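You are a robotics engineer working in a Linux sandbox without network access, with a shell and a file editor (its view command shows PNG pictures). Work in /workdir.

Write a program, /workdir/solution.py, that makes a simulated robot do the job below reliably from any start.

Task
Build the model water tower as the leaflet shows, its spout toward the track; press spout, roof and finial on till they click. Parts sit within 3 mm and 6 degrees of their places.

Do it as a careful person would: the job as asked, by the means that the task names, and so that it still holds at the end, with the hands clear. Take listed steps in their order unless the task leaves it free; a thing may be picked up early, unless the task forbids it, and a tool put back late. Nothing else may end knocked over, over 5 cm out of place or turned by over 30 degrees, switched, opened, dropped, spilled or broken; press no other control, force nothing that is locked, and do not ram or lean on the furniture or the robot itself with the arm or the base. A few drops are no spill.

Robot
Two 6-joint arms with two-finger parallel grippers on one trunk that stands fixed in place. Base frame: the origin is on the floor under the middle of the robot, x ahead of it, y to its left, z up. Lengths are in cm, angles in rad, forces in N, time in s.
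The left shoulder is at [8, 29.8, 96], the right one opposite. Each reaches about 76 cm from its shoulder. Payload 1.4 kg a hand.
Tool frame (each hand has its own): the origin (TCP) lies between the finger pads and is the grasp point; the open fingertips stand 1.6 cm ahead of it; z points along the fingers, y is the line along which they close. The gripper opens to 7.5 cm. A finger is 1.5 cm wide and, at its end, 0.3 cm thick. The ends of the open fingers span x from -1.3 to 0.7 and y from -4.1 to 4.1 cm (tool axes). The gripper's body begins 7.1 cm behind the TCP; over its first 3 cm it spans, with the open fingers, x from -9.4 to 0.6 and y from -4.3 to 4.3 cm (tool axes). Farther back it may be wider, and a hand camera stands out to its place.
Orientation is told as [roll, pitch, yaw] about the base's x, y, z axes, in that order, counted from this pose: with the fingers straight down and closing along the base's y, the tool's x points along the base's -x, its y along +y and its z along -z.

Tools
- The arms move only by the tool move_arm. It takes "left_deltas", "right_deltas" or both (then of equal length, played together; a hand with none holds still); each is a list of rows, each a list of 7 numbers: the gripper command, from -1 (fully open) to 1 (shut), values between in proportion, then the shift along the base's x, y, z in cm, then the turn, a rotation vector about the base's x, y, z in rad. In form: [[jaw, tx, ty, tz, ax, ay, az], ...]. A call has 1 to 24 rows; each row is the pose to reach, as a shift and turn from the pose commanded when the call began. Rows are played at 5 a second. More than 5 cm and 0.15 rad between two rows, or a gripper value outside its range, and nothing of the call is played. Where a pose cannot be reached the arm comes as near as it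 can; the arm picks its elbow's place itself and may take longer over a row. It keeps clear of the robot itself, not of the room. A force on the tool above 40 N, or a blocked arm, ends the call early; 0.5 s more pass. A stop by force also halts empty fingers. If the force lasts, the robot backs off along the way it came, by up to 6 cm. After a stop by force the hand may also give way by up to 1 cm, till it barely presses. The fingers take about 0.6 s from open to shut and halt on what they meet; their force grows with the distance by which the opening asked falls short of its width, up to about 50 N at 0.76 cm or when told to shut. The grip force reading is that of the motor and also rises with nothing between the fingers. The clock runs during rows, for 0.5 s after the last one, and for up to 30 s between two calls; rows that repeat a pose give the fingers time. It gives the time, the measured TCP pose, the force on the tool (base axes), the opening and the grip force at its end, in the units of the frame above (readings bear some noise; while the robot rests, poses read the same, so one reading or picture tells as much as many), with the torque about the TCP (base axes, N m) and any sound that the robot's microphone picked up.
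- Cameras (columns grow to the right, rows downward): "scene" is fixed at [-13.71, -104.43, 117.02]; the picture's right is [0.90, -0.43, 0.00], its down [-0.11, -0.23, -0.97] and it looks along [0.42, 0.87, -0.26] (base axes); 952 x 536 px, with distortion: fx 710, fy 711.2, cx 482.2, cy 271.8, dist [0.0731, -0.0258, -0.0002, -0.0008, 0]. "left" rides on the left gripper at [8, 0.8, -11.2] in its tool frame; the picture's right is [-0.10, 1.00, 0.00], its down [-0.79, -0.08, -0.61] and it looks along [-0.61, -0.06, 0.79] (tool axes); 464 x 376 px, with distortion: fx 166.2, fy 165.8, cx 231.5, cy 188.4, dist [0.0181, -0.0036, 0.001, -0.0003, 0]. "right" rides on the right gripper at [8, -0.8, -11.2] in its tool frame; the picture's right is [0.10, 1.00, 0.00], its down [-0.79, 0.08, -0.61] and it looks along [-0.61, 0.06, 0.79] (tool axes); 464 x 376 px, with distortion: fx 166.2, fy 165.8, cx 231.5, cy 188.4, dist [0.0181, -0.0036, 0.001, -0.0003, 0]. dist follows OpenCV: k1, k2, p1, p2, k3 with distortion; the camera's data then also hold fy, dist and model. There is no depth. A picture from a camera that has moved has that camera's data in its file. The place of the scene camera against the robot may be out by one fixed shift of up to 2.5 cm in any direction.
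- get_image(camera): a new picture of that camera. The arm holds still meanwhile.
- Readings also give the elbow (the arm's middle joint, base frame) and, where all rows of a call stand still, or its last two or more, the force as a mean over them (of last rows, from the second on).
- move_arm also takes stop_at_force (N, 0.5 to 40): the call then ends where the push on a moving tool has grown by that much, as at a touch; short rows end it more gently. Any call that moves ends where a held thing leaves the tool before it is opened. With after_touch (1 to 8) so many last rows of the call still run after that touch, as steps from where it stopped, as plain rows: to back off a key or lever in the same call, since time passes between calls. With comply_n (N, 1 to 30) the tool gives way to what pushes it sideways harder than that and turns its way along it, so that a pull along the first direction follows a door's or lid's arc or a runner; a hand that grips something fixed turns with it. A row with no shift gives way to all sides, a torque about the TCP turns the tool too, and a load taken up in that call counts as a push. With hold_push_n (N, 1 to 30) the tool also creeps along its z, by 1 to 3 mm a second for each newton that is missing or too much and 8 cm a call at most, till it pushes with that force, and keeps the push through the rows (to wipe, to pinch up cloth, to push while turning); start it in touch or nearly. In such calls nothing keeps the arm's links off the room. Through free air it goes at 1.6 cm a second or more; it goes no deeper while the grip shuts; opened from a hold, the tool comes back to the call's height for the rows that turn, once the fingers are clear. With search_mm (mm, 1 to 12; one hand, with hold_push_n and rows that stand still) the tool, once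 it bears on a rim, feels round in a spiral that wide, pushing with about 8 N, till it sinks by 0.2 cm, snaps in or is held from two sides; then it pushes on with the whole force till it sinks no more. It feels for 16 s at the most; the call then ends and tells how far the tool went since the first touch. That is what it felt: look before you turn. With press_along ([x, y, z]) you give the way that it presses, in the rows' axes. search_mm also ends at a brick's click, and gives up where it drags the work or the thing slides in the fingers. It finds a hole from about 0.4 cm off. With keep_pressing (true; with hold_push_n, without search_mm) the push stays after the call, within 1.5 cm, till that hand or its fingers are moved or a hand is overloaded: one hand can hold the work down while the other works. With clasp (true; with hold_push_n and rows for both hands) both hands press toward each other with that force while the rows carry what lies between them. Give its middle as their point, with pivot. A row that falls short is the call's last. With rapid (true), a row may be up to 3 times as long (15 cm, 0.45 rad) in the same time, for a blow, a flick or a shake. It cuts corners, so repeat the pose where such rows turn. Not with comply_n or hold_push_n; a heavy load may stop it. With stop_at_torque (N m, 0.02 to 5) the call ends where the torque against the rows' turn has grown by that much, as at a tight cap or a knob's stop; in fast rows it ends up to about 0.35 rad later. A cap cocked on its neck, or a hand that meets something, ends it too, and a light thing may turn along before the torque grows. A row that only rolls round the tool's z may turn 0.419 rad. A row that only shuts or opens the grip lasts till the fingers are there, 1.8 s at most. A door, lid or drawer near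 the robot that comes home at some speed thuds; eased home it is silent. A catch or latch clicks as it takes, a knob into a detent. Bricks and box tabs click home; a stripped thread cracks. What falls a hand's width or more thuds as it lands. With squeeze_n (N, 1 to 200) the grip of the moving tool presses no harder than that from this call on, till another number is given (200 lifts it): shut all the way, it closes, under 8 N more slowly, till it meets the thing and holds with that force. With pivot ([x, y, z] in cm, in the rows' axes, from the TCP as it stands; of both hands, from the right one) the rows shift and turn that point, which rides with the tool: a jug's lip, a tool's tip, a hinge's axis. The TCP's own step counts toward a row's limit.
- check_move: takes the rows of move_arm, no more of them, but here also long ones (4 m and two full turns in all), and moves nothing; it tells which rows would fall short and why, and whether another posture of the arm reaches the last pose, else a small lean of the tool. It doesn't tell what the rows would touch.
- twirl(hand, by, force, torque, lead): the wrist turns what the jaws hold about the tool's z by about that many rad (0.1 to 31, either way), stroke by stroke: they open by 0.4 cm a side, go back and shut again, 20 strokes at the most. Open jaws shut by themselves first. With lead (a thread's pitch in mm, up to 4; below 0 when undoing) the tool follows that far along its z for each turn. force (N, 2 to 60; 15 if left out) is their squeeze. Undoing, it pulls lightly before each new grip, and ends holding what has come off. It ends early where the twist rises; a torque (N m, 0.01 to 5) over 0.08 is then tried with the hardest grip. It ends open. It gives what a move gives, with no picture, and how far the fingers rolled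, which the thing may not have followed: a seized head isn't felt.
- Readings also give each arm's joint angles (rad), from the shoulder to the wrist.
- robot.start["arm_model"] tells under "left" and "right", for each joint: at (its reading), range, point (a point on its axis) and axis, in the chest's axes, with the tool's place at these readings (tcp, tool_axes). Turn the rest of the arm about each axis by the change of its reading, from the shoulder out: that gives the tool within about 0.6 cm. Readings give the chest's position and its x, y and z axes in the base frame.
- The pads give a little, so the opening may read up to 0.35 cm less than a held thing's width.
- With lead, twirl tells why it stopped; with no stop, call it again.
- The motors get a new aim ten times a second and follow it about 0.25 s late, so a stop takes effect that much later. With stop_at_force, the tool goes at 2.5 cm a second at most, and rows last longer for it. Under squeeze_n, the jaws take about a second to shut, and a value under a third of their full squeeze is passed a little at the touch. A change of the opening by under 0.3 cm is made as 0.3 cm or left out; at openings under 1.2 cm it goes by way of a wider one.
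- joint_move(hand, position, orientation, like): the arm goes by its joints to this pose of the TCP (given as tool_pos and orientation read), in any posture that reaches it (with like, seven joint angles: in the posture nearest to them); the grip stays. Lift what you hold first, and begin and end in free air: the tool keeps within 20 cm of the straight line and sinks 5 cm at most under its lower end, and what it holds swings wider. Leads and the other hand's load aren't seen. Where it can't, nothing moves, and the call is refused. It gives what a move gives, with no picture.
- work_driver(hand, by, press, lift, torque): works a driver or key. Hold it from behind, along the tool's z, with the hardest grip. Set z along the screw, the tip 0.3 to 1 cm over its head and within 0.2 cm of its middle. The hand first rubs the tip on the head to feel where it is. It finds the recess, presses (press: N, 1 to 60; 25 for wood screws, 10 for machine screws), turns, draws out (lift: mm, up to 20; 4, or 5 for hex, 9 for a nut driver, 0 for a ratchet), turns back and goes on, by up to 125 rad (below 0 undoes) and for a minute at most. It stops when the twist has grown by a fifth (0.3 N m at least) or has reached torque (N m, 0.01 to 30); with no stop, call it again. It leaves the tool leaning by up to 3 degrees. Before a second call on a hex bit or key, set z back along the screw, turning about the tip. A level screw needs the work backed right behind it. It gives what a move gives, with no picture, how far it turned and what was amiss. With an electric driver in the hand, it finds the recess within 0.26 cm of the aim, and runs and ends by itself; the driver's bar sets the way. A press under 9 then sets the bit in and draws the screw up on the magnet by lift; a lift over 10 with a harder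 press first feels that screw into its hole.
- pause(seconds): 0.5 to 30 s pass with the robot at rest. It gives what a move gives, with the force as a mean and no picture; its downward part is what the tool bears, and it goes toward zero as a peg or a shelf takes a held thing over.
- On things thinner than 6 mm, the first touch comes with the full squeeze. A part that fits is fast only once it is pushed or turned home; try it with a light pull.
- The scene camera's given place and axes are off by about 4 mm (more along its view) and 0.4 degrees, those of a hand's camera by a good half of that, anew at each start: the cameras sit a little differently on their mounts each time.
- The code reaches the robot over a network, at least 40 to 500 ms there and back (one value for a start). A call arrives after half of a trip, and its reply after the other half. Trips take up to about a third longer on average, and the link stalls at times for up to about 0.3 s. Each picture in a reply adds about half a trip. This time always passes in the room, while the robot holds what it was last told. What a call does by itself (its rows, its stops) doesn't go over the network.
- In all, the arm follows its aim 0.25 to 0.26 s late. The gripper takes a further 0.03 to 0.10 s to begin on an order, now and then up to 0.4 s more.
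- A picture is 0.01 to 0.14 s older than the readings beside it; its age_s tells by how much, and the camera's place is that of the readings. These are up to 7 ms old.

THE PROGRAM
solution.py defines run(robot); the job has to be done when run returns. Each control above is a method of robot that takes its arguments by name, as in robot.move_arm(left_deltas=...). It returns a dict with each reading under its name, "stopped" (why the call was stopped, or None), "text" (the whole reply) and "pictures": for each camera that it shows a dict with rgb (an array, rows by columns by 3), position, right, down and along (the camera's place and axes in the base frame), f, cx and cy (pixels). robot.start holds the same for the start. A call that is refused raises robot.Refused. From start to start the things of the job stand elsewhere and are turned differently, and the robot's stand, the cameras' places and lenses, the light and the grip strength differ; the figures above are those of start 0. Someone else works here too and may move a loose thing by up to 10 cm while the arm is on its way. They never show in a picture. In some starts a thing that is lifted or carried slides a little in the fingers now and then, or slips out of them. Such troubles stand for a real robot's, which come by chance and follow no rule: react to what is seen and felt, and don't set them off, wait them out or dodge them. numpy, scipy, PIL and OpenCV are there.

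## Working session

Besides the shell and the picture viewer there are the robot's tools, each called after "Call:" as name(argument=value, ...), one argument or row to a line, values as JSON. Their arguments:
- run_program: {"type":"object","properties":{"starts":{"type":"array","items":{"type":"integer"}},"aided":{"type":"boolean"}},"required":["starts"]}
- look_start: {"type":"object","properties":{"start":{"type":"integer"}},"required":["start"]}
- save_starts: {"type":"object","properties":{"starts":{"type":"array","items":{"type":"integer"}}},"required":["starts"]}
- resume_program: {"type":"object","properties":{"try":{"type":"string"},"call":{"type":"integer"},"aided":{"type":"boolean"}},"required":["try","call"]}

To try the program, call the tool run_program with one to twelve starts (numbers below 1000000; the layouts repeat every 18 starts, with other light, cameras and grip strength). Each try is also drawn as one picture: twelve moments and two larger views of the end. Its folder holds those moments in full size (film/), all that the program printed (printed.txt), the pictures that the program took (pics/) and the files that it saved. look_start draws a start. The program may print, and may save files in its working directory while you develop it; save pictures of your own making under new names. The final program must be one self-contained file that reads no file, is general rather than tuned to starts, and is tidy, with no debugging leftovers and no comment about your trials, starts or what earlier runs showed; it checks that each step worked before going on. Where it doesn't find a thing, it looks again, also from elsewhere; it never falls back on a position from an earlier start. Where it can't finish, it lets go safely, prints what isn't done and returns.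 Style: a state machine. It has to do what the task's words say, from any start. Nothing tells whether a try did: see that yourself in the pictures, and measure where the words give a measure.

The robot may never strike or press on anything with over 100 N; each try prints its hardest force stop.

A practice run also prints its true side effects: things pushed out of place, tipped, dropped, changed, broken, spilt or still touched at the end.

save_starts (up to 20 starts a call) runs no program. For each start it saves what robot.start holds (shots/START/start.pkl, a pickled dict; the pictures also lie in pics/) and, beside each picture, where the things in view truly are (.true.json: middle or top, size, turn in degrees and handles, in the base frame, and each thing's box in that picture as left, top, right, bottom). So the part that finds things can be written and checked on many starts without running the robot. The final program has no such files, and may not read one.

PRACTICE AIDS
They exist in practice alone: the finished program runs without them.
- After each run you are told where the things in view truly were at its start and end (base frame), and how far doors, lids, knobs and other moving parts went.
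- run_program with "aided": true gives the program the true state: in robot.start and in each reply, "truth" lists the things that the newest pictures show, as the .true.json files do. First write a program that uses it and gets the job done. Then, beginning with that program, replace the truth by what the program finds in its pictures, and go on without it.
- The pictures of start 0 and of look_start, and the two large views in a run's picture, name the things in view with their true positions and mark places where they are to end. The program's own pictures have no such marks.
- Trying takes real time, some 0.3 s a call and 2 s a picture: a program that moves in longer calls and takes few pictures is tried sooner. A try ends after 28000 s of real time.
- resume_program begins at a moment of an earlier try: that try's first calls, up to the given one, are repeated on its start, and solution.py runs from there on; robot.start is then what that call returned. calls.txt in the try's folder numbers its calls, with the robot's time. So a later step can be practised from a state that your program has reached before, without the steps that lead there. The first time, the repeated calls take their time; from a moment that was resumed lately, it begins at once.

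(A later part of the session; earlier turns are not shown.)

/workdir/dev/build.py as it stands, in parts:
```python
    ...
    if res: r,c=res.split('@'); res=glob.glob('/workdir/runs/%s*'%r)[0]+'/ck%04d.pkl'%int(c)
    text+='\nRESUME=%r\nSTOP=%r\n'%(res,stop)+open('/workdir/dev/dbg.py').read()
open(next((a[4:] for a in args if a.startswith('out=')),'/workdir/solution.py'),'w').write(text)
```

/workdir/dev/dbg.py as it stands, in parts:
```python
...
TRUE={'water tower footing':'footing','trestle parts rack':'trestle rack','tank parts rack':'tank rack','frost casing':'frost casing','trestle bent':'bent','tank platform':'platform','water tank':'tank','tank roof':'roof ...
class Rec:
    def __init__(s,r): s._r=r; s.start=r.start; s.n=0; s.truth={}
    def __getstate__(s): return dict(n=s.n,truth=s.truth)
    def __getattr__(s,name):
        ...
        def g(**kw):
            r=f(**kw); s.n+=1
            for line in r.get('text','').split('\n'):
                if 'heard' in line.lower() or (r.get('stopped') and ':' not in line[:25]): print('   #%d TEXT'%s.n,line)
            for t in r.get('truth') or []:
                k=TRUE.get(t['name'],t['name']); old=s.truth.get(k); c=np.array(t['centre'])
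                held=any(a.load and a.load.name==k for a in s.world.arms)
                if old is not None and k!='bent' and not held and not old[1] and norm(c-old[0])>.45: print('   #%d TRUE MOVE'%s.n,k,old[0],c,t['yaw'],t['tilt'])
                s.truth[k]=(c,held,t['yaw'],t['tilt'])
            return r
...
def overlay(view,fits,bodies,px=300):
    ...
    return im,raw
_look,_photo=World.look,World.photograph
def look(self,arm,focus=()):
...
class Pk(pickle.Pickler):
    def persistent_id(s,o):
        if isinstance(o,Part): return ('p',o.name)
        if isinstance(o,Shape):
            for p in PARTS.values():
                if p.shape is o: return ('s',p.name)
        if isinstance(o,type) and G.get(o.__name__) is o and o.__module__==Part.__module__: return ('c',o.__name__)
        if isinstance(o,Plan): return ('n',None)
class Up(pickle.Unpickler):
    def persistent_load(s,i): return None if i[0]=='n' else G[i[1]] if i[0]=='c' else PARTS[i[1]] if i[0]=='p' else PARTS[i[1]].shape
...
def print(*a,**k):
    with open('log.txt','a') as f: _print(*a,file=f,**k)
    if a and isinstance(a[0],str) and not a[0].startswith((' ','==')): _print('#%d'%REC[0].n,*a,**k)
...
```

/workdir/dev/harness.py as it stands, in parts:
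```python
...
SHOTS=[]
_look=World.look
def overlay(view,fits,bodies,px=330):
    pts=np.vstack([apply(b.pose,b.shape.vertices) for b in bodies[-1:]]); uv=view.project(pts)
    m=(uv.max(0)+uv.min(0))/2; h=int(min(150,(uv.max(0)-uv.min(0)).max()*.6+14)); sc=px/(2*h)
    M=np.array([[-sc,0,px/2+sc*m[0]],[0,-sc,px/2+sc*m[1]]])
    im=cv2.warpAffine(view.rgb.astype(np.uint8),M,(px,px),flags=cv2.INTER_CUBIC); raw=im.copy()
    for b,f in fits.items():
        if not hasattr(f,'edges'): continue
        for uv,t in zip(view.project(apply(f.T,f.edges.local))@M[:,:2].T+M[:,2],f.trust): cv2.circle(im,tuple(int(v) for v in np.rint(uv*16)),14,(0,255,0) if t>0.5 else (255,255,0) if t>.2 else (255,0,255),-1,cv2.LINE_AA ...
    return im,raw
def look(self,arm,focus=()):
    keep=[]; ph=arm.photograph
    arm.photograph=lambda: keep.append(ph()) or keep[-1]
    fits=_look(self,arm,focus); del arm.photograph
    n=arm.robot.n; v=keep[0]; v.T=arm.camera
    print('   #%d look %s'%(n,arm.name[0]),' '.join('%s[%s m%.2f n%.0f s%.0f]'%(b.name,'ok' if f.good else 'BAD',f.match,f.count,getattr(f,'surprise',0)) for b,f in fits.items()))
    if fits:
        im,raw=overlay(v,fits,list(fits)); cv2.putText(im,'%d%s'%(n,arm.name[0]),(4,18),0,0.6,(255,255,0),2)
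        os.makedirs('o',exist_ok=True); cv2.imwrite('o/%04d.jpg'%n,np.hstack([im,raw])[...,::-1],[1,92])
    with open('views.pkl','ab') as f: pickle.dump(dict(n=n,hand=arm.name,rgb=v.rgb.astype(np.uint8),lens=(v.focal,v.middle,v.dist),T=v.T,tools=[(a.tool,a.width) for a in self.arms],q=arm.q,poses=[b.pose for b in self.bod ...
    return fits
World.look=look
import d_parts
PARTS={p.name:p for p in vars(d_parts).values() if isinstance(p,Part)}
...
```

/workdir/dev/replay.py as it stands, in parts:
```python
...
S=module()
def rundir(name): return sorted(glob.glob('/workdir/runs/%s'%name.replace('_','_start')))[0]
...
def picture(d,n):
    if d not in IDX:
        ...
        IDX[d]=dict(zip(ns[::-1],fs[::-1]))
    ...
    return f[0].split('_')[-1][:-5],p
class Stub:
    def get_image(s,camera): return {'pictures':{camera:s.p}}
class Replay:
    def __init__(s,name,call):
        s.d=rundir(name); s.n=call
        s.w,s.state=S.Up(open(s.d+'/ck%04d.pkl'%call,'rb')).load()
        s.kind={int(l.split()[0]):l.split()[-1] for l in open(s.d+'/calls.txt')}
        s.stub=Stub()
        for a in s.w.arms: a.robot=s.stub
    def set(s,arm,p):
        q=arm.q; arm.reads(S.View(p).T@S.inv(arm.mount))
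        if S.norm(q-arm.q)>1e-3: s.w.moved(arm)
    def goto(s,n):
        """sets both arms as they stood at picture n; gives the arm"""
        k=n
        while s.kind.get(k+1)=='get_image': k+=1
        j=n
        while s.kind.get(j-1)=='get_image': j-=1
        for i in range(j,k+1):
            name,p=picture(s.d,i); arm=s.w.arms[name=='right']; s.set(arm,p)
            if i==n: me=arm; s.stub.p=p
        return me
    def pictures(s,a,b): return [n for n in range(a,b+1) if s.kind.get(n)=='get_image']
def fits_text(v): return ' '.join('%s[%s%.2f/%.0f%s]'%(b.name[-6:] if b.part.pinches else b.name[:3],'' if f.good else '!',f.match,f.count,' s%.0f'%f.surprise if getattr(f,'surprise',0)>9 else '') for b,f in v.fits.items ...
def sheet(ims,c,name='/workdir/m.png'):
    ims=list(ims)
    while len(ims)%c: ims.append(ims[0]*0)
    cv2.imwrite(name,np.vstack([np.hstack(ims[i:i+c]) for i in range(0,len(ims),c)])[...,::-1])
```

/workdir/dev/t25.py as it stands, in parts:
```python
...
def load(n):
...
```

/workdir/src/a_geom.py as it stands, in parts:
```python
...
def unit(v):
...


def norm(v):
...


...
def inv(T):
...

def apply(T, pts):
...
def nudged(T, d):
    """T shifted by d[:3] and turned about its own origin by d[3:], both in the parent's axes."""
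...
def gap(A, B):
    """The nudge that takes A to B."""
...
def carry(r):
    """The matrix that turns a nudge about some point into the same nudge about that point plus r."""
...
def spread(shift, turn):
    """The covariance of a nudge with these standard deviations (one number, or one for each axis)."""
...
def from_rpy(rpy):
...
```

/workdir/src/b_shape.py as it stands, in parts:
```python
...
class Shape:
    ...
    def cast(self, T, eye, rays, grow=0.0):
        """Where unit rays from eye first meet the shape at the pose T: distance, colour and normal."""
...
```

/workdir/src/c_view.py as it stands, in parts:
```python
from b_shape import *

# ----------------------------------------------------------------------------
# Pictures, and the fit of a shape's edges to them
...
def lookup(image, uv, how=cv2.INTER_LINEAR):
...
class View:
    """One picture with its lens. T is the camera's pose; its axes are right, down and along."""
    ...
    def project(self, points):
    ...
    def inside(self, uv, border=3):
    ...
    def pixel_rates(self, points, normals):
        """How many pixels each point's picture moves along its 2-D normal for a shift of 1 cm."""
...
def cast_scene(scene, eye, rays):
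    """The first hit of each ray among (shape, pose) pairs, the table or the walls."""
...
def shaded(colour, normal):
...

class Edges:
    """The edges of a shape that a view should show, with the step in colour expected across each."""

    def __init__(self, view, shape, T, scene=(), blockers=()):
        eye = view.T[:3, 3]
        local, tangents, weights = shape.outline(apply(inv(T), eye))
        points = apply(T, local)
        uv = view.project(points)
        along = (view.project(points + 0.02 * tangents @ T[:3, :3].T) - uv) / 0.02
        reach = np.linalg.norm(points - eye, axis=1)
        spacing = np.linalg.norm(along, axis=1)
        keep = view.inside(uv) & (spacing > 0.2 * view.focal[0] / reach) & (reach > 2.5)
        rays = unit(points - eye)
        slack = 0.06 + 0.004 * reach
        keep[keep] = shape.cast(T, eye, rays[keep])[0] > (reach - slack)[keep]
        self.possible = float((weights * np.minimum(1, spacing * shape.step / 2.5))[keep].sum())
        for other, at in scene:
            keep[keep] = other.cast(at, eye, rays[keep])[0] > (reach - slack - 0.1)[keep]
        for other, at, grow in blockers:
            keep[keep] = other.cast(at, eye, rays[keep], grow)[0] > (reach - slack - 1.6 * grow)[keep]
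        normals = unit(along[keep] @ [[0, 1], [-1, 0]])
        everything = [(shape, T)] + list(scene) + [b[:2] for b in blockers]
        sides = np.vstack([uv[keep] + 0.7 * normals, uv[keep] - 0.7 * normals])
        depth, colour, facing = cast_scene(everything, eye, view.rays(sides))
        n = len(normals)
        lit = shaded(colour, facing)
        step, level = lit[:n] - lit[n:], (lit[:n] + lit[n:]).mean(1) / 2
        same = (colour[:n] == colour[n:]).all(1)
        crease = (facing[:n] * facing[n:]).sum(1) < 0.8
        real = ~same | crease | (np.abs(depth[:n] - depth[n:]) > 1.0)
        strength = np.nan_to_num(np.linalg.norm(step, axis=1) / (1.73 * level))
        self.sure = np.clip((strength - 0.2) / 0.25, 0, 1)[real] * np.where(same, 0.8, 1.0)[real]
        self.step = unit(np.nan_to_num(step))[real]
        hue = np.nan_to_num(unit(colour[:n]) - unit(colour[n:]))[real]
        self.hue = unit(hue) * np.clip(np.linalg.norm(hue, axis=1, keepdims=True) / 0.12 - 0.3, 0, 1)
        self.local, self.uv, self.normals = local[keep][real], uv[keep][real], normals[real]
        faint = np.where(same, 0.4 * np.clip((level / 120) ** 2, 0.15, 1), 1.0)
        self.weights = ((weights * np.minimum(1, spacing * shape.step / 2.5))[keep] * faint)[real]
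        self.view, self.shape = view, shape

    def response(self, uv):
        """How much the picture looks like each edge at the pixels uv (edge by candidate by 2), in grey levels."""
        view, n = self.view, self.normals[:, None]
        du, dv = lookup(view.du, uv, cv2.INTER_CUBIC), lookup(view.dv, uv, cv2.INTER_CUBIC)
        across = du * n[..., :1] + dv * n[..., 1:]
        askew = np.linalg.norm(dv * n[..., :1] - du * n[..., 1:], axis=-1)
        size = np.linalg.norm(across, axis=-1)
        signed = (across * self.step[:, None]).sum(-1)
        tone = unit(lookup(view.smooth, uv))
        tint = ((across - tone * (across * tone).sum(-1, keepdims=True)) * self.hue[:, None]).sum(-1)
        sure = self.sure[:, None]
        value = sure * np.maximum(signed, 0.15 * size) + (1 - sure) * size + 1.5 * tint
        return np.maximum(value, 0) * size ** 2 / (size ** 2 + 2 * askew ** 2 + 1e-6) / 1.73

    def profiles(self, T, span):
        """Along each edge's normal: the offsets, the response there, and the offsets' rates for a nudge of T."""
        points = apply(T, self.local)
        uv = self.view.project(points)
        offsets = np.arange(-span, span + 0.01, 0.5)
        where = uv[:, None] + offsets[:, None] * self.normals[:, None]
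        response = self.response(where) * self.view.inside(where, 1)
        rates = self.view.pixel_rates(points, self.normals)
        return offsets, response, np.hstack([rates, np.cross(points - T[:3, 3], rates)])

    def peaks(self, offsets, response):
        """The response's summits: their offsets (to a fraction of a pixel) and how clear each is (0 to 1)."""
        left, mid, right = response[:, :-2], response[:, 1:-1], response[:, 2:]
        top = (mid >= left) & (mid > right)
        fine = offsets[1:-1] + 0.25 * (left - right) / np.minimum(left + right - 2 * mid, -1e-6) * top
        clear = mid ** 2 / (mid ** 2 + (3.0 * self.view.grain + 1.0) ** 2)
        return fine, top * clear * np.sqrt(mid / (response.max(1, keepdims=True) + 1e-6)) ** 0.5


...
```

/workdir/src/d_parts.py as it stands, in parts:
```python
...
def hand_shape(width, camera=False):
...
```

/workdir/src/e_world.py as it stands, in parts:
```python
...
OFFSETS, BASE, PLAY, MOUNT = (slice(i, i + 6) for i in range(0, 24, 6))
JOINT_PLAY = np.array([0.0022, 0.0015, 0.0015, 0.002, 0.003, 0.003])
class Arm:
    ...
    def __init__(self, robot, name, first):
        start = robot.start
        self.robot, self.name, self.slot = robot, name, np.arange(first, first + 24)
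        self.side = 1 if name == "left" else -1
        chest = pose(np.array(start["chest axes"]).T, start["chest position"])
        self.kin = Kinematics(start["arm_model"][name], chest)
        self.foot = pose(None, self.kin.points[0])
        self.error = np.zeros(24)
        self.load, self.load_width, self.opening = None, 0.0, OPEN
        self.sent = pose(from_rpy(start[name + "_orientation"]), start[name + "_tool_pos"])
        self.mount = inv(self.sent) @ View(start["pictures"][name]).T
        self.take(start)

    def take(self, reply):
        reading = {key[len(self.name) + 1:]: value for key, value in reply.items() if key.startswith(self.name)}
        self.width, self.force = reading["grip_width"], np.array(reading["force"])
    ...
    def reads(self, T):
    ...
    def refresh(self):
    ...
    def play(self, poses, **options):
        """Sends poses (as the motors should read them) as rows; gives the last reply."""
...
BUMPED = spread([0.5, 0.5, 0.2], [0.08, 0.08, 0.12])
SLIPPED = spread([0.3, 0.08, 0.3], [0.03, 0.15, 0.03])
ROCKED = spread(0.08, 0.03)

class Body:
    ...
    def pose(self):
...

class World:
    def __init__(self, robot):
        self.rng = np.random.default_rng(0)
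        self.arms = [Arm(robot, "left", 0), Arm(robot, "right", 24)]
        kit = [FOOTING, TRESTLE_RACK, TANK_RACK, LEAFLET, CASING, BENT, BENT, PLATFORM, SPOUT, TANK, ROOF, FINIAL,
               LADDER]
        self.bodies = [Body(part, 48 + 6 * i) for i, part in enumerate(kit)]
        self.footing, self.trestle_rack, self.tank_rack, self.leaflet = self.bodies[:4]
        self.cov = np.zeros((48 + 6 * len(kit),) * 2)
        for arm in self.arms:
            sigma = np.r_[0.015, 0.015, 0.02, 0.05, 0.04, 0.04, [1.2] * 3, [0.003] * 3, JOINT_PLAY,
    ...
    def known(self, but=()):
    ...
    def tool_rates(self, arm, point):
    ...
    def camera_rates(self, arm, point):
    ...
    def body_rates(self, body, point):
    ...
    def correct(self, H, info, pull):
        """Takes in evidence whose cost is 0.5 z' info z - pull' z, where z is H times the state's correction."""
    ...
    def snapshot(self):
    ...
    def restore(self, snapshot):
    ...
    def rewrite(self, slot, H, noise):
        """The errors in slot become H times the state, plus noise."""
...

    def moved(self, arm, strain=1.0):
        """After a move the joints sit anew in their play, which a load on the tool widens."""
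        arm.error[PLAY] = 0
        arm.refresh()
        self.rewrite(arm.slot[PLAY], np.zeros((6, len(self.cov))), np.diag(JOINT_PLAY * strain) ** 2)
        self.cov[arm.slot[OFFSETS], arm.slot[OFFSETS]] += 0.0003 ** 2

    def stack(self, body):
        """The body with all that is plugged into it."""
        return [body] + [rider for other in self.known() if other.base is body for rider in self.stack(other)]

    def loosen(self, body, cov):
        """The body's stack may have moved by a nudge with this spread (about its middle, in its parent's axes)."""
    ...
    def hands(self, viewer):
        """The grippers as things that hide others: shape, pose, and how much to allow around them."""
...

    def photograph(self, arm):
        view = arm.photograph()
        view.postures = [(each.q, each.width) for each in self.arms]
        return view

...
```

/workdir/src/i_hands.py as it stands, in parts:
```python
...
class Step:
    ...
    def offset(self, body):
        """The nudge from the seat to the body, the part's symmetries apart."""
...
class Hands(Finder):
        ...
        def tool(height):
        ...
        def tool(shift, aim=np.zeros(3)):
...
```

View /workdir/m.png

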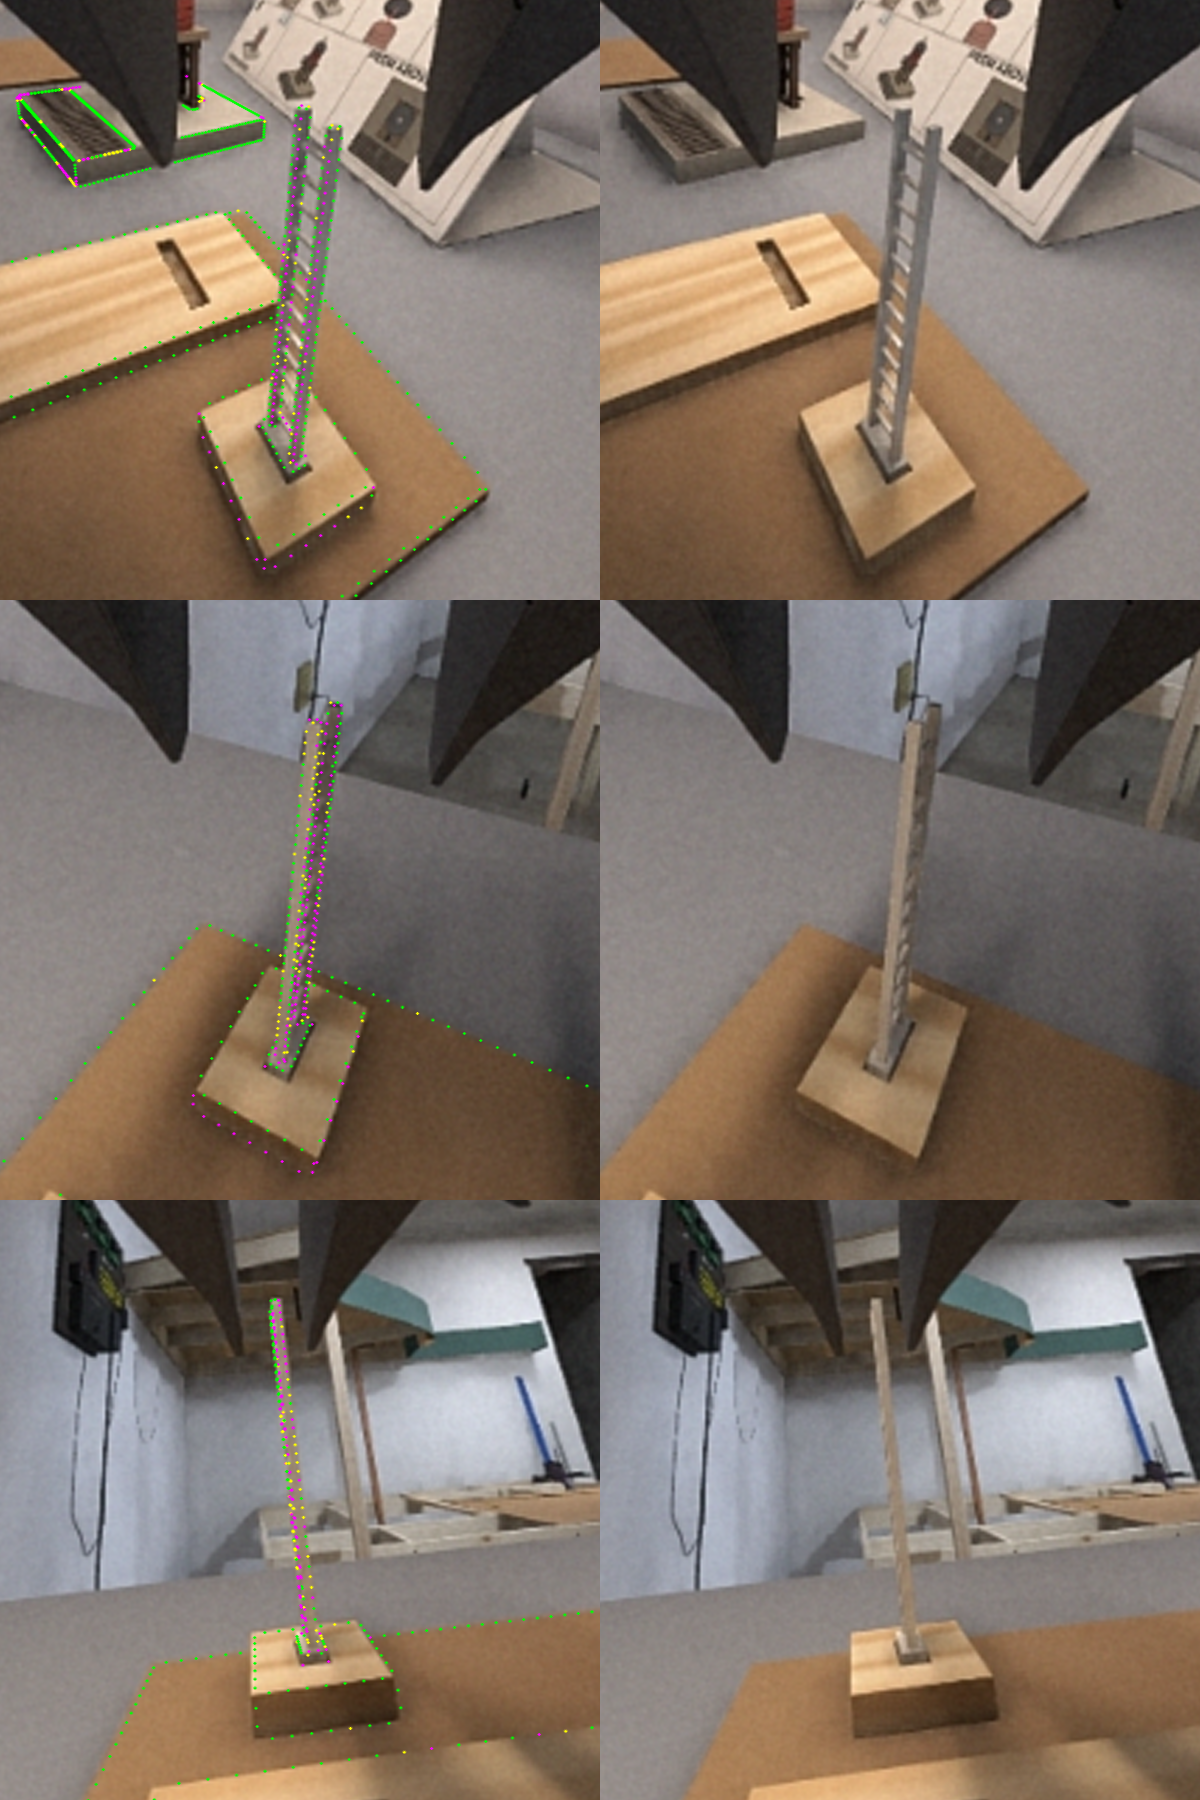

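```bash
cd /workdir; grep -n "\.seen\b\|possible" src/*.py; python - <<'EOF'
s=open('src/c_view.py').read()
a=s.index('class Edges:')
new='''class Edges:
    """The edges of a shape that a view should show, with the step in colour expected across each.
    Their weights are low for creases that hardly show, and are shared among edges that crowd in the picture."""

    def __init__(self, view, shape, T, scene=(), blockers=()):
        eye = view.T[:3, 3]
        local, tangents, weights = shape.outline(apply(inv(T), eye))
        points = apply(T, local)
        uv = view.project(points)
        along = (view.project(points + 0.02 * tangents @ T[:3, :3].T) - uv) / 0.02
        reach = np.linalg.norm(points - eye, axis=1)
        keep = view.inside(uv) & (np.linalg.norm(along, axis=1) > 0.2 * view.focal[0] / reach)
        keep &= (reach > 2.5) & (weights > 0)
        rays, slack = unit(points - eye), 0.06 + 0.004 * reach
        keep[keep] = shape.cast(T, eye, rays[keep])[0] > (reach - slack)[keep]
        for other, place in scene:
            keep[keep] = other.cast(place, eye, rays[keep])[0] > (reach - slack - 0.1)[keep]
        for other, place, grow in blockers:
            keep[keep] = other.cast(place, eye, rays[keep], grow)[0] > (reach - slack - 1.6 * grow)[keep]
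        normals = unit(along[keep] @ [[0, 1], [-1, 0]])
        everything = [(shape, T)] + list(scene) + [b[:2] for b in blockers]
        sides = np.vstack([uv[keep] + 0.7 * normals, uv[keep] - 0.7 * normals])
        depth, colour, facing = cast_scene(everything, eye, view.rays(sides))
        n = len(normals)
        lit = shaded(colour, facing)
        step, level = lit[:n] - lit[n:], (lit[:n] + lit[n:]).mean(1) / 2
        same = (colour[:n] == colour[n:]).all(1)
        crease = (facing[:n] * facing[n:]).sum(1) < 0.8
        real = ~same | crease | (np.abs(depth[:n] - depth[n:]) > 1.0)
        strength = np.nan_to_num(np.linalg.norm(step, axis=1) / (1.73 * level), nan=0.2)
        self.sure = (np.clip((strength - 0.2) / 0.25, 0, 1) * np.where(same, 0.8, 1.0))[real]
        self.bold = np.minimum(0.2 + 2 * strength, 1)[real]
        self.step = unit(np.nan_to_num(step))[real]
        hue = np.nan_to_num(unit(colour[:n]) - unit(colour[n:]))[real]
        self.hue = unit(hue) * np.clip(np.linalg.norm(hue, axis=1, keepdims=True) / 0.12 - 0.3, 0, 1)
        self.view, self.local, self.uv, self.normals = view, local[keep][real], uv[keep][real], normals[real]
        faint = np.clip((level / 120) ** 2, 0.15, 1) * (0.15 + 1.2 * np.minimum(strength, 0.3))
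        weights = (weights[keep] * np.where(same, faint, 1.0))[real]
        self.weights = weights ** 2 / (np.exp(-0.5 * cdist(self.uv, self.uv, "sqeuclidean")) @ weights)

    def rates(self, T, about):
        """How many pixels each edge moves along its normal for a nudge of the pose T about a point."""
        points = apply(T, self.local)
        rates = self.view.pixel_rates(points, self.normals)
        return np.hstack([rates, np.cross(points - about, rates)])

    def promise(self, T, about):
        """The information on such a nudge that the edges are likely to give."""
        rates = self.rates(T, about)
        return (rates.T * self.weights * self.bold) @ rates

    def response(self, uv):
        """How much the picture looks like each edge at the pixels uv (edge by candidate by 2), in grey levels."""
        view, n = self.view, self.normals[:, None]
        du, dv = lookup(view.du, uv, cv2.INTER_CUBIC), lookup(view.dv, uv, cv2.INTER_CUBIC)
        across = du * n[..., :1] + dv * n[..., 1:]
        askew = np.linalg.norm(dv * n[..., :1] - du * n[..., 1:], axis=-1)
        size = np.linalg.norm(across, axis=-1)
        signed = (across * self.step[:, None]).sum(-1)
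        tone = unit(lookup(view.smooth, uv))
        tint = ((across - tone * (across * tone).sum(-1, keepdims=True)) * self.hue[:, None]).sum(-1)
        sure = self.sure[:, None]
        value = sure * np.maximum(signed, 0.15 * size) + (1 - sure) * size + 1.5 * tint
        return np.maximum(value, 0) * size ** 2 / (size ** 2 + 2 * askew ** 2 + 1e-6) / 1.73

    def peaks(self, T, span):
        """The response's summits along each edge's normal, at half pixels within the span:
        their offsets (to a fraction of a pixel) and how clear each is (0 to 1)."""
        offsets = np.arange(-span - 0.5, span + 0.6, 0.5)
        where = self.view.project(apply(T, self.local))[:, None] + offsets[:, None] * self.normals[:, None]
        response = self.response(where) * self.view.inside(where, 1)
        left, mid, right = response[:, :-2], response[:, 1:-1], response[:, 2:]
        top = (mid >= left) & (mid > right)
        fine = offsets[1:-1] + 0.25 * (left - right) / np.minimum(left + right - 2 * mid, -1e-6) * top
        clear = mid ** 2 / (mid ** 2 + (3.0 * self.view.grain + 1.0) ** 2)
        return fine, top * clear * (mid / (response.max(1, keepdims=True) + 1e-6)) ** 0.25


def search_pose(outlines, T, cov, rng, tries=1500):
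    """The pose within the spread cov at which the edges of these views agree best with their pictures,
    found by sampling and narrowing."""
    root = np.linalg.cholesky(cov + 1e-12 * np.eye(6))
    rates = np.vstack([edges.rates(T, T[:3, 3]) for edges in outlines]) @ root
    blur = float(np.percentile(np.linalg.norm(rates, axis=1), 80)) if len(rates) > 7 else 0
    if blur < 0.7:
        return T
    span = min(30, math.ceil(3 * blur + 2))
    clear = np.vstack([edges.peaks(T, span)[1] for edges in outlines]).astype(np.float32)
    weights = np.concatenate([edges.weights for edges in outlines])
    pick = np.argsort(-weights * rng.uniform(0.3, 1, len(weights)))[:250]
    clear, rates, weights = clear[pick], rates[pick], weights[pick] / weights[pick].sum()
    rows, best = np.arange(len(pick))[:, None], rng.normal(size=(tries, 6)) * 1.2
    best[0] = 0
    width = max(0.7, blur / 4)
    while True:
        reach = int(4 * width) + 1
        kernel = np.exp(-0.5 * (np.arange(-reach, reach + 1) / (2 * width)) ** 2)
        padded = np.pad(clear, ((0, 0), (reach, reach)))
        table = np.max([k * padded[:, i:i + clear.shape[1]] for i, k in enumerate(kernel)], axis=0)
        table = np.pad(table - table.mean(1, keepdims=True), ((0, 0), (1, 1)))
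        step = np.linalg.cholesky(np.linalg.inv(np.eye(6) * 2 + (rates.T * weights) @ rates * 3 / width ** 2))
        for _ in range(3):
            index = np.clip(np.rint((rates @ best.T + span) * 2).astype(int) + 1, 0, table.shape[1] - 1)
            score = weights @ table[rows, index] - 0.004 * (best ** 2).sum(1)
            elite = best[np.argsort(-score)[:tries // 12]]
            best = np.vstack([elite] + [elite + rng.normal(size=elite.shape) @ step.T for _ in range(7)])
        if width <= 0.7:
            return nudged(T, root @ best[0])
        width = max(0.7, width / 1.8)


class Fit:
    """A shape's pose fitted to one view, given the pose prior with the spread cov.
    A hint is a pose and a spread about it, to which the search is confined.

    info and pull give the picture's own evidence about a nudge d of T: 0.5 d' info d - pull' d is its cost.
    count is the weight of the edges in sight, match the share of it that was found,
    surprise the squared distance of T from the prior in standard deviations.
    """

    def __init__(self, view, shape, prior, cov, scene, blockers, rng, hint=None):
        self.T, self.match, self.count, self.surprise = hint[0] if hint else prior, 0.0, 0.0, 0.0
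        edges = Edges(view, shape, self.T, scene, blockers)
        hold = np.linalg.inv(cov + 1e-12 * np.eye(6))
        self.T = search_pose([edges], self.T, np.linalg.inv(hold + np.linalg.inv(hint[1])) if hint else cov, rng)
        for widths in ((1.5, 1.0), (0.8, 0.6, 0.5, 0.5)):
            if len(edges.uv) and np.abs(view.project(apply(self.T, edges.local)) - edges.uv).max() > 0.7:
                edges = Edges(view, shape, self.T, scene, blockers)
            if len(edges.uv) < 8:
                return
            (fine, clear), rates = edges.peaks(self.T, 3.5), edges.rates(self.T, self.T[:3, 3])
            rows, d, away = np.arange(len(fine)), np.zeros(6), gap(prior, self.T)
            for width in np.repeat(widths, 2):
                trust = clear / (1 + ((fine - (rates @ d)[:, None]) / width) ** 2 / 2) ** 2
                chosen = trust.argmax(1)
                found, w = fine[rows, chosen], trust[rows, chosen] * edges.weights / 0.4 ** 2
                self.info = (rates.T * w) @ rates
                d = np.linalg.solve(self.info + hold, rates.T @ (w * found) - hold @ away)
            self.T, self.pull = nudged(self.T, d), rates.T @ (w * (found - rates @ d))
        self.edges, self.trust = edges, trust[rows, chosen]
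        self.count = float(edges.weights.sum())
        self.match = float(edges.weights @ self.trust) / self.count
        self.surprise = float(gap(prior, self.T) @ hold @ gap(prior, self.T))

    @property
    def good(self):
        return self.count > 6 and self.match > 0.4 and self.surprise < 40

    @property
    def worth(self):
        """How much the picture speaks for the fit, beyond what edges are met by chance."""
        return self.count * (self.match - 0.3) - 0.25 * self.surprise


def overall(fits):
    """The share of the edges in sight that all these fits found."""
    return sum(fit.count * fit.match for fit in fits) / (sum(fit.count for fit in fits) + 1e-6)
'''
s=s[:a]+new
s=s.replace('from b_shape import *\n','from b_shape import *\nfrom scipy.spatial.distance import cdist\n')
open('src/c_view.py','w').write(s)

s=open('src/e_world.py').read()
s=s.replace('''SLIPPED = spread([0.3, 0.08, 0.3], [0.03, 0.15, 0.03])
ROCKED = spread(0.08, 0.03)''','''SLIPPED = spread([0.25, 0.03, 0.25], [0.012, 0.08, 0.012])
ROCKED = spread([0.2, 0.2, 0.12], 0.04)''')
s=s.replace('''        self.sent = pose(from_rpy(start[name + "_orientation"]), start[name + "_tool_pos"])
        self.mount = inv(self.sent) @ View(start["pictures"][name]).T
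''','''        self.sent = pose(from_rpy(start[name + "_orientation"]), start[name + "_tool_pos"])
        self.lens = View(start["pictures"][name])
        self.mount = inv(self.sent) @ self.lens.T
''')
s=s.replace('''        self.take(start)

''','''        self.take(start)
        self.rested = self.q

''',1)
a=s.index('    def moved(self, arm'); b=s.index('    def stack(')
s=s[:a]+'''    def replay(self, arm):
        """The joints sit anew in their play."""
        arm.error[PLAY] = 0
        arm.refresh()
        self.rewrite(arm.slot[PLAY], np.zeros((6, len(self.cov))), np.diag(JOINT_PLAY) ** 2)

    def moved(self, arm):
        """With a move the joints' offsets drift, the more the farther it goes, and what is held may creep."""
        self.replay(arm)
        self.cov[arm.slot[OFFSETS], arm.slot[OFFSETS]] += 0.0003 ** 2 + JOINT_PLAY ** 2 * norm(arm.q - arm.rested)
        arm.rested = arm.q
        if arm.load:
            self.loosen(arm.load, SLIPPED / 200)

'''+s[b:]
s=s.replace('def replay(','def reseat(').replace('self.replay(','self.reseat(')
a=s.index('    def photograph(self, arm):\n        view = arm.photograph()')
s=s[:a]+'''    def postures(self):
        return {arm: (arm.q, arm.width) for arm in self.arms}

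    def photograph(self, arm):
        view = arm.photograph()
        view.postures, view.fits = self.postures(), {}
        return view

    @contextmanager
    def supposing(self, postures):
        """For a while, reckons with the arms at these joint readings and openings."""
        def assume(wanted):
            for arm, (q, width) in wanted.items():
                if norm(q - arm.q) > 0.002:
                    arm.q, arm.width = q, width
                    self.reseat(arm)

        present = self.postures()
        assume(postures)
        yield
        assume(present)

    @contextmanager
    def recalling(self, view):
        """For a while, reckons with the arms as they stood when the view was taken."""
        with self.supposing(view.postures):
            view.T = view.arm.camera
            yield

    def scene(self, but=()):
        return [(body.shape, body.pose) for body in self.known(but)]

    def outline(self, view, body):
        return Edges(view, body.shape, body.pose, self.scene([body]), self.hands(view.arm))

    def absorb(self, view, H, fit, prior):
        """Takes in a fit, less sharp than it claims: edges are found with a bias, which tells most in depth,
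        and the filter is only nearly linear while the joints' offsets are still in doubt."""
        points = apply(fit.T, fit.edges.local)
        middle, uv = points.mean(0), view.project(points)
        ray = middle - view.T[:3, 3]
        pixel, size = norm(ray) / view.focal[0], 2 * math.sqrt(uv.var(0).sum())
        doubt = self.cov.diagonal()[view.arm.slot[OFFSETS]].sum()
        floor = spread(0.09 * pixel, 0.25 / size) + spread(2 * doubt * norm(ray), 2 * doubt)
        floor[:3, :3] += np.outer(ray, ray) * (0.3 / size) ** 2
        A = carry(fit.T[:3, 3] - middle)
        soften = np.linalg.inv(np.eye(6) + fit.info @ A @ floor @ A.T)
        self.correct(H, soften @ fit.info, soften @ (fit.pull + fit.info @ gap(prior, fit.T)))

    def measure_fingers(self, view):
        arm = view.arm
        H = self.tool_rates(arm, arm.tool[:3, 3]) - self.camera_rates(arm, arm.tool[:3, 3])
        view.T = arm.camera
        fit = Fit(view, hand_shape(arm.width), arm.tool, H @ self.cov @ H.T, [], [], self.rng)
        if fit.match > 0.7:
            self.absorb(view, H, fit, arm.tool)

    def sighting(self, view, body, point):
        """How the errors nudge the body about point as the view's camera sees it, and that nudge's covariance."""
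        H = self.body_rates(body, point) - self.camera_rates(view.arm, point)
        pixel = norm(body.centre - view.T[:3, 3]) / view.focal[0]
        return H, H @ self.cov @ H.T + spread(0.25 * pixel, 0.25 * pixel / body.shape.radius)

    def measure(self, view, body, hint=None):
        """Fits the body to the view, and takes the fit in if it is good."""
        with self.recalling(view):
            T = body.pose
            H, cov = self.sighting(view, body, T[:3, 3])
            fit = Fit(view, body.shape, T, cov, self.scene([body]), self.hands(view.arm), self.rng, hint)
            if fit.good:
                self.absorb(view, H, fit, T)
        return fit

    def follow(self, views, body):
        """Measures the body in the views. Where they agree poorly with it, searches all of them at once
        for a better pose within its leeway, and then farther out."""
        before = self.snapshot()
        fits = [self.measure(view, body) for view in views]
        for farther, content in ((1, 0.7), (3, 0.45)):
            count = sum(fit.count for fit in fits)
            if count < 8 or all(fit.count < 8 or (fit.match > content and fit.surprise < 8 * farther) for fit in fits):
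                break
            kept, outlines = self.snapshot(), []
            self.restore(before)
            self.loosen(body, body.leeway * farther ** 2)
            for view in views:
                with self.recalling(view):
                    outlines.append(self.outline(view, body))
                    cov = self.sighting(view, body, body.pose[:3, 3])[1]
            hint = search_pose(outlines, body.pose, cov, self.rng), spread(0.04, 0.04 / body.shape.radius)
            moved = [self.measure(view, body, hint) for view in views]
            gain = sum(fit.worth for fit in moved) - sum(fit.worth for fit in fits)
            self.gains.append((body.name, farther, round(gain, 1), round(count), round(overall(fits), 2), round(overall(moved), 2), round(norm(hint[0][:3, 3] - before[2][self.bodies.index(body)][0][:3, 3]), 2) if not body.holder else 0))  #DBG
            if overall(moved) > 0.5 and gain > (1.5 + 0.04 * count) * farther:
                fits = moved
                self.gains[-1] += ("TAKEN",)  #DBG
            else:
                self.restore(kept)
        for view, fit in zip(views, fits):
            view.fits[body] = fit

    def look(self, arms, focus=()):
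        """Views by these arms' cameras, in which the nearest landmarks and the bodies in focus are followed."""
        views = [self.photograph(arm) for arm in arms]
        landmarks = sorted(self.known(self.bodies[3:]), key=lambda body: norm(body.centre - arms[-1].tool[:3, 3]))
        self.gains = []  #DBG
        for body in dict.fromkeys(landmarks[:2] + list(focus)):
            self.follow(views, body)
        return views


def seen(views, body):
    return any(view.fits[body].good for view in views)


def absent(views, body):
    """Whether the body should be in plain sight in the views, and is not there."""
    fits = [view.fits[body] for view in views]
    return sum(fit.count for fit in fits) > 10 and not seen(views, body) and overall(fits) < 0.32
'''
open('src/e_world.py','w').write(s)
EOF
```

```text
src/c_view.py:98:        self.possible = float((weights * np.minimum(1, spacing * shape.step / 2.5))[keep].sum())
src/c_view.py:195:        self.T, self.match, self.seen, self.count = prior if start is None else start, 0.0, 0.0, 0.0
src/c_view.py:221:        self.seen = self.count / max(edges.possible, 1e-6)
```

```bash
cd /workdir; python - <<'EOF'
s=open('src/e_world.py').read()
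s=s.replace('''class World:
''','''class World:
    gains = []  #DBG
''')
open('src/e_world.py','w').write(s)

s=open('dev/dbg.py').read()
a=s.index('_look,_photo='); b=s.index('PARTS=')
s=s[:a]+'''_look=World.look
def fits_text(v): return ' '.join('%s[%s%.2f/%.0f%s]'%(b.name[-6:] if b.part.pinches else b.name[:3],'' if f.good else '!',f.match,f.count,' s%.0f'%f.surprise if f.surprise>9 else '') for b,f in v.fits.items() if f.count)
def true_error(w,rec,b):
    def err(x):
        c=[t for t in rec.all.get(x.name,[])]
        if not c: return None
        t=min(c,key=lambda t:norm(t[0]-x.centre)); return x.centre-t[0],t
    e,f=err(b),err(w.footing)
    if e is None or f is None or e[1][3]<rec.n-2: return ''
    return '%s err %s y%.0f t%.0f'%(b.name[-6:],(e[0]-f[0]).round(2),e[1][1]-f[1][1],e[1][2])
def look(self,arms,focus=()):
    vs=_look(self,arms,focus); rec=arms[0].robot; n=rec.n-len(arms)
    for v in vs:
        n+=1; v.T=v.arm.camera
        print('   #%d look %s'%(n,v.arm.name[0]),fits_text(v))
        if focus:
            im,raw=overlay(v,v.fits,list(focus)); cv2.putText(im,'%d%s'%(n,v.arm.name[0]),(4,18),0,0.6,(255,255,0),2)
            os.makedirs('o',exist_ok=True); cv2.imwrite('o/%04d.jpg'%n,np.hstack([im,raw])[...,::-1],[1,90])
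    more=[str(g) for g in self.gains if len(g)>7]+[true_error(self,rec,b) for b in list(focus)[-1:]]
    if any(more): print('        ',*more)
    return vs
World.look=look
'''+s[b:]
s=s.replace("s.n=0; s.truth={}","s.n=0; s.truth={}; s.all={}").replace("dict(n=s.n,truth=s.truth)","dict(n=s.n,truth=s.truth,all=s.all)")
s=s.replace("""            for t in r.get('truth') or []:
""","""            now={}
            for t in r.get('truth') or []: now.setdefault(TRUE.get(t['name'],t['name']),[]).append((np.array(t['centre']),t['yaw'],t['tilt'],s.n))
            s.all.update(now)
            if now:
                with open('truth.pkl','ab') as fh: pickle.dump((s.n,now),fh)
            for t in r.get('truth') or []:
""")
s=s.replace("        if isinstance(o,Plan): return ('n',None)","        if isinstance(o,Plan): return ('n',None)\n        if isinstance(o,np.ndarray) and o.ndim==3 and o.size>400000: return ('n',None)")
open('dev/dbg.py','w').write(s)

s=open('dev/replay.py').read()
a=s.index('class Stub:'); b=s.index('def sheet(')
s=s[:a]+'''class Stub:
    def get_image(s,camera): return {'pictures':{camera:s.p[camera]}}
class Replay:
    def __init__(s,name,call):
        s.d=rundir(name); s.n=call
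        s.w,s.state=S.Up(open(s.d+'/ck%04d.pkl'%call,'rb')).load()
        s.kind={int(l.split()[0]):l.split()[-1] for l in open(s.d+'/calls.txt')}
        s.stub=Stub(); s.stub.p={}
        for a in s.w.arms:
            a.robot=s.stub
            if not hasattr(a,'rested'): a.rested=a.q
            if not hasattr(a,'lens'):
                p=json.load(open(s.d+'/pics/000_%s.json'%a.name)); p['rgb']=np.zeros((376,464,3)); a.lens=S.View(p)
    def goto(s,group):
        arms=[]
        for n in group:
            name,p=picture(s.d,n); arm=s.w.arms[name=='right']; s.stub.p[name]=p; arms.append(arm)
            q=arm.q; arm.reads(S.View(p).T@S.inv(arm.mount))
            if S.norm(q-arm.q)>1e-3: s.w.moved(arm)
        return arms
    def groups(s,a,b):
        out=[]
        for n in range(a,b+1):
            if s.kind.get(n)=='get_image':
                if out and out[-1][-1]==n-1 and len(out[-1])<2: out[-1].append(n)
                else: out.append([n])
        return out
fits_text=S.fits_text
'''+s[b:]
open('dev/replay.py','w').write(s)
EOF
cd dev; cat > t40.py <<'EOF'
from replay import *
r=Replay(sys.argv[1],int(sys.argv[2])); w=r.w; step=w.step; body=w.body; both=step.bases+[body]; ims=[]; h=body.holder
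print('grip',body.T[:3,3], 'footing',w.footing.T[:3,3])
show=[int(x) for x in sys.argv[4].split(',')] if len(sys.argv)>4 else None
for g in r.groups(r.n+1,int(sys.argv[3])):
    vs=w.look(r.goto(g),both)
    print(g[0],' | '.join(v.arm.name[0]+' '+fits_text(v) for v in vs),step.offset(body).round(2),'g',body.T[:3,3].round(2),[x[1:6]+x[7:] for x in w.gains if x[0]==body.name or len(x)>7])
    for n,v in zip(g,vs):
        v.T=v.arm.camera
        if show is None or n in show: ims.append(S.overlay(v,v.fits,both,400)[0])
sheet(ims[:12],4)
EOF
export OMP_NUM_THREADS=1; time python t40.py 020_7 53 140; python t40.py 020_7 257 277
```

```text
grip [0.491 0.004 6.234] footing [36.256  1.591 73.979]
57 l foo[0.77/229] tre[0.66/105] casing[0.63/37] | r foo[0.84/287] tre[0.66/102] casing[0.54/51] [-0.05  0.08  2.34 -0.    0.   -0.  ] g [ 0.53 -0.02  6.22] [(1, 1.5, 88, 0.58, 0.59)]
60 l foo[0.77/228] tre[0.66/105] casing[0.56/35] | r foo[0.83/286] tre[0.62/99] casing[0.58/52] [-0.06 -0.02  1.41 -0.01  0.    0.01] g [ 0.52 -0.02  6.26] [(1, 1.2, 87, 0.57, 0.58)]
63 l foo[0.77/224] tre[0.66/103] casing[0.63/36] | r foo[0.82/288] tre[0.64/97] casing[0.49/52] [-0.01  0.12  1.37  0.   -0.    0.01] g [ 0.54 -0.03  6.25] [(1, 0.5, 88, 0.54, 0.58)]
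66 l foo[0.76/223] tre[0.65/101] casing[0.53/34] | r foo[0.81/279] tre[0.64/98] casing[0.53/52] [-0.11 -0.16  1.04 -0.    0.    0.01] g [ 0.56 -0.04  6.23] [(1, 0.9, 86, 0.53, 0.54)]
69 l foo[0.77/224] tre[0.66/102] casing[0.74/39] | r foo[0.83/286] tre[0.64/96] casing[0.56/50] [ 0.13  0.02  1.02  0.   -0.02 -0.  ] g [ 0.5  -0.11  6.45] [(1, 5.8, 86, 0.59, 0.64, 'TAKEN')]
72 l foo[0.77/222] tre[0.67/100] casing[0.79/36] | r foo[0.84/283] tre[0.64/97] casing[0.55/50] [ 0.09 -0.01  1.04 -0.    0.   -0.01] g [ 0.5  -0.12  6.45] [(1, 0.3, 87, 0.65, 0.66)]
75 l foo[0.76/224] tre[0.66/101] casing[0.60/37] | r foo[0.82/280] tre[0.61/97] casing[0.54/50] [-0.05 -0.09  0.94 -0.    0.01 -0.01] g [ 0.52 -0.12  6.45] [(1, 3.8, 87, 0.56, 0.6)]
78 l foo[0.78/224] tre[0.67/100] casing[0.70/37] | r foo[0.83/288] tre[0.64/96] casing[0.45/49] [ 0.06  0.09  1.15  0.    0.   -0.  ] g [ 0.51 -0.12  6.47] [(1, 0.3, 86, 0.56, 0.56)]
84 l foo[0.78/223] tre[0.65/101] casing[0.63/36] | r foo[0.82/286] tre[0.66/96] casing[0.48/51] [-0.07 -0.05  1.   -0.    0.01  0.  ] g [ 0.55 -0.13  6.49] [(1, 0.7, 86, 0.54, 0.54)]
87 l foo[0.78/223] tre[0.65/102] casing[0.68/37] | r foo[0.83/285] tre[0.63/95] casing[0.45/49] [0.07 0.01 1.05 0.   0.   0.01] g [ 0.51 -0.13  6.48] [(1, 3.0, 86, 0.55, 0.59)]
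93 l foo[0.77/223] tre[0.65/101] casing[0.70/37] | r foo[0.82/286] tre[0.60/96] casing[0.47/50 s12] [ 0.08 -0.    1.    0.01 -0.01 -0.  ] g [ 0.47 -0.16  6.4 ] [(1, 5.0, 84, 0.51, 0.57, 'TAKEN')]
96 l foo[0.77/224] tre[0.65/100] casing[0.67/38] | r foo[0.84/284] tre[0.65/95] casing[0.52/49] [ 0.03  0.18  1.14  0.01 -0.01  0.01] g [ 0.48 -0.12  6.46] [(1, -2.1, 87, 0.58, 0.56)]
102 l foo[0.77/223] tre[0.66/98] casing[0.69/37] | r foo[0.82/281] tre[0.63/93] casing[0.45/50] [ 0.08  0.07  1.07  0.01 -0.01  0.03] g [ 0.47 -0.12  6.46] [(1, 1.1, 87, 0.55, 0.57)]
105 l foo[0.77/222] tre[0.68/98] casing[0.70/37] | r foo[0.83/281] tre[0.63/93] casing[0.50/49] [ 0.13  0.06  1.07  0.01 -0.01  0.03] g [ 0.48 -0.13  6.47] [(1, 0.1, 86, 0.59, 0.59)]
108 l foo[0.75/223] tre[0.64/100] casing[0.63/36] | r foo[0.83/278] tre[0.68/93] casing[0.50/49] [ 0.11 -0.08  1.01  0.01 -0.02  0.03] g [ 0.46 -0.11  6.46] [(1, 2.9, 86, 0.56, 0.6)]
114 l foo[0.76/223] tre[0.67/99] casing[0.67/34] | r foo[0.84/285] tre[0.63/95] casing[0.48/49] [ 0.07  0.18  1.01  0.01 -0.01  0.  ] g [ 0.48 -0.11  6.45] [(1, 1.5, 84, 0.56, 0.57)]
117 l foo[0.77/225] tre[0.68/98] casing[0.75/36] | r foo[0.83/285] tre[0.63/95] casing[0.45/50] [ 0.14  0.15  1.18  0.   -0.02 -0.  ] g [ 0.5  -0.1   6.47] [(1, 1.4, 86, 0.58, 0.6)]
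123 l foo[0.76/224] tre[0.64/100] casing[0.66/36] | r foo[0.82/283] tre[0.72/95] casing[0.48/50] [-0.05 -0.06  0.94  0.   -0.01  0.02] g [ 0.51 -0.11  6.48] [(1, 4.5, 86, 0.56, 0.58)]
126 l foo[0.76/224] tre[0.65/99] casing[0.51/35] | r foo[0.81/284] tre[0.65/96] casing[0.43/50] [-0.11 -0.05  0.99 -0.   -0.01  0.01] g [ 0.5  -0.12  6.48] [(1, 2.1, 85, 0.47, 0.49), (3, 5.9, 85, 0.47, 0.53)]
129 l foo[0.78/224] tre[0.65/100] casing[0.56/37] | r foo[0.83/287] tre[0.64/96] casing[0.45/49] [-0.04  0.11  1.12  0.01 -0.01 -0.01] g [ 0.48 -0.11  6.48] [(1, 3.2, 86, 0.49, 0.53), (3, 0.8, 86, 0.49, 0.5)]
135 l foo[0.77/225] tre[0.66/100] casing[0.71/36] | r foo[0.83/280] tre[0.66/93] casing[0.53/50] [ 0.27 -0.03  1.07  0.01 -0.    0.01] g [ 0.51 -0.11  6.5 ] [(1, 2.3, 87, 0.6, 0.62)]
138 l foo[0.77/224] tre[0.66/100] casing[0.71/37] | r foo[0.84/280] tre[0.60/94] casing[0.52/50] [ 0.16 -0.11  1.02  0.01 -0.    0.01] g [ 0.49 -0.1   6.49] [(1, 1.3, 87, 0.6, 0.61)]
grip [0.461 0.041 7.634] footing [36.236  1.521 74.001]
263 l foo[0.77/196] tan[0.89/29] bent[0.68/49] | r foo[0.60/276 s17] bent[0.50/49] [ 1.26  0.1   2.45  0.    0.01 -0.01] g [0.4  0.05 7.7 ] [(1, 3.9, 97, 0.59, 0.62)]
266 l foo[0.76/194] tan[0.89/29] bent[0.66/46] | r foo[0.61/265] bent[0.43/49] [ 0.11 -0.46  1.45 -0.01  0.01 -0.01] g [0.35 0.06 7.72] [(1, 5.0, 95, 0.54, 0.61), (3, 5.9, 95, 0.54, 0.61)]
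269 l foo[0.76/192] tan[0.88/29] bent[0.68/48] | r foo[0.59/283 s15] bent[0.53/50] [ 0.03  0.15  1.37  0.   -0.    0.01] g [0.34 0.06 7.72] [(1, 0.1, 98, 0.6, 0.64)]
272 l foo[0.75/189] tan[0.88/29] bent[0.75/47] | r foo[0.57/279 s12] bent[0.48/49] [0.1  0.05 1.13 0.   0.01 0.  ] g [0.36 0.06 7.71] [(1, 1.4, 96, 0.61, 0.65)]
275 l foo[0.76/191] tan[0.89/29] bent[0.73/47] | r foo[0.57/278 s9] bent[0.44/49] [ 0.02 -0.    1.01  0.    0.01  0.  ] g [0.37 0.06 7.75] [(1, 5.3, 96, 0.59, 0.64), (3, 6.0, 96, 0.59, 0.65)]
real	0m6.236s
user	0m5.673s
sys	0m0.458s
```

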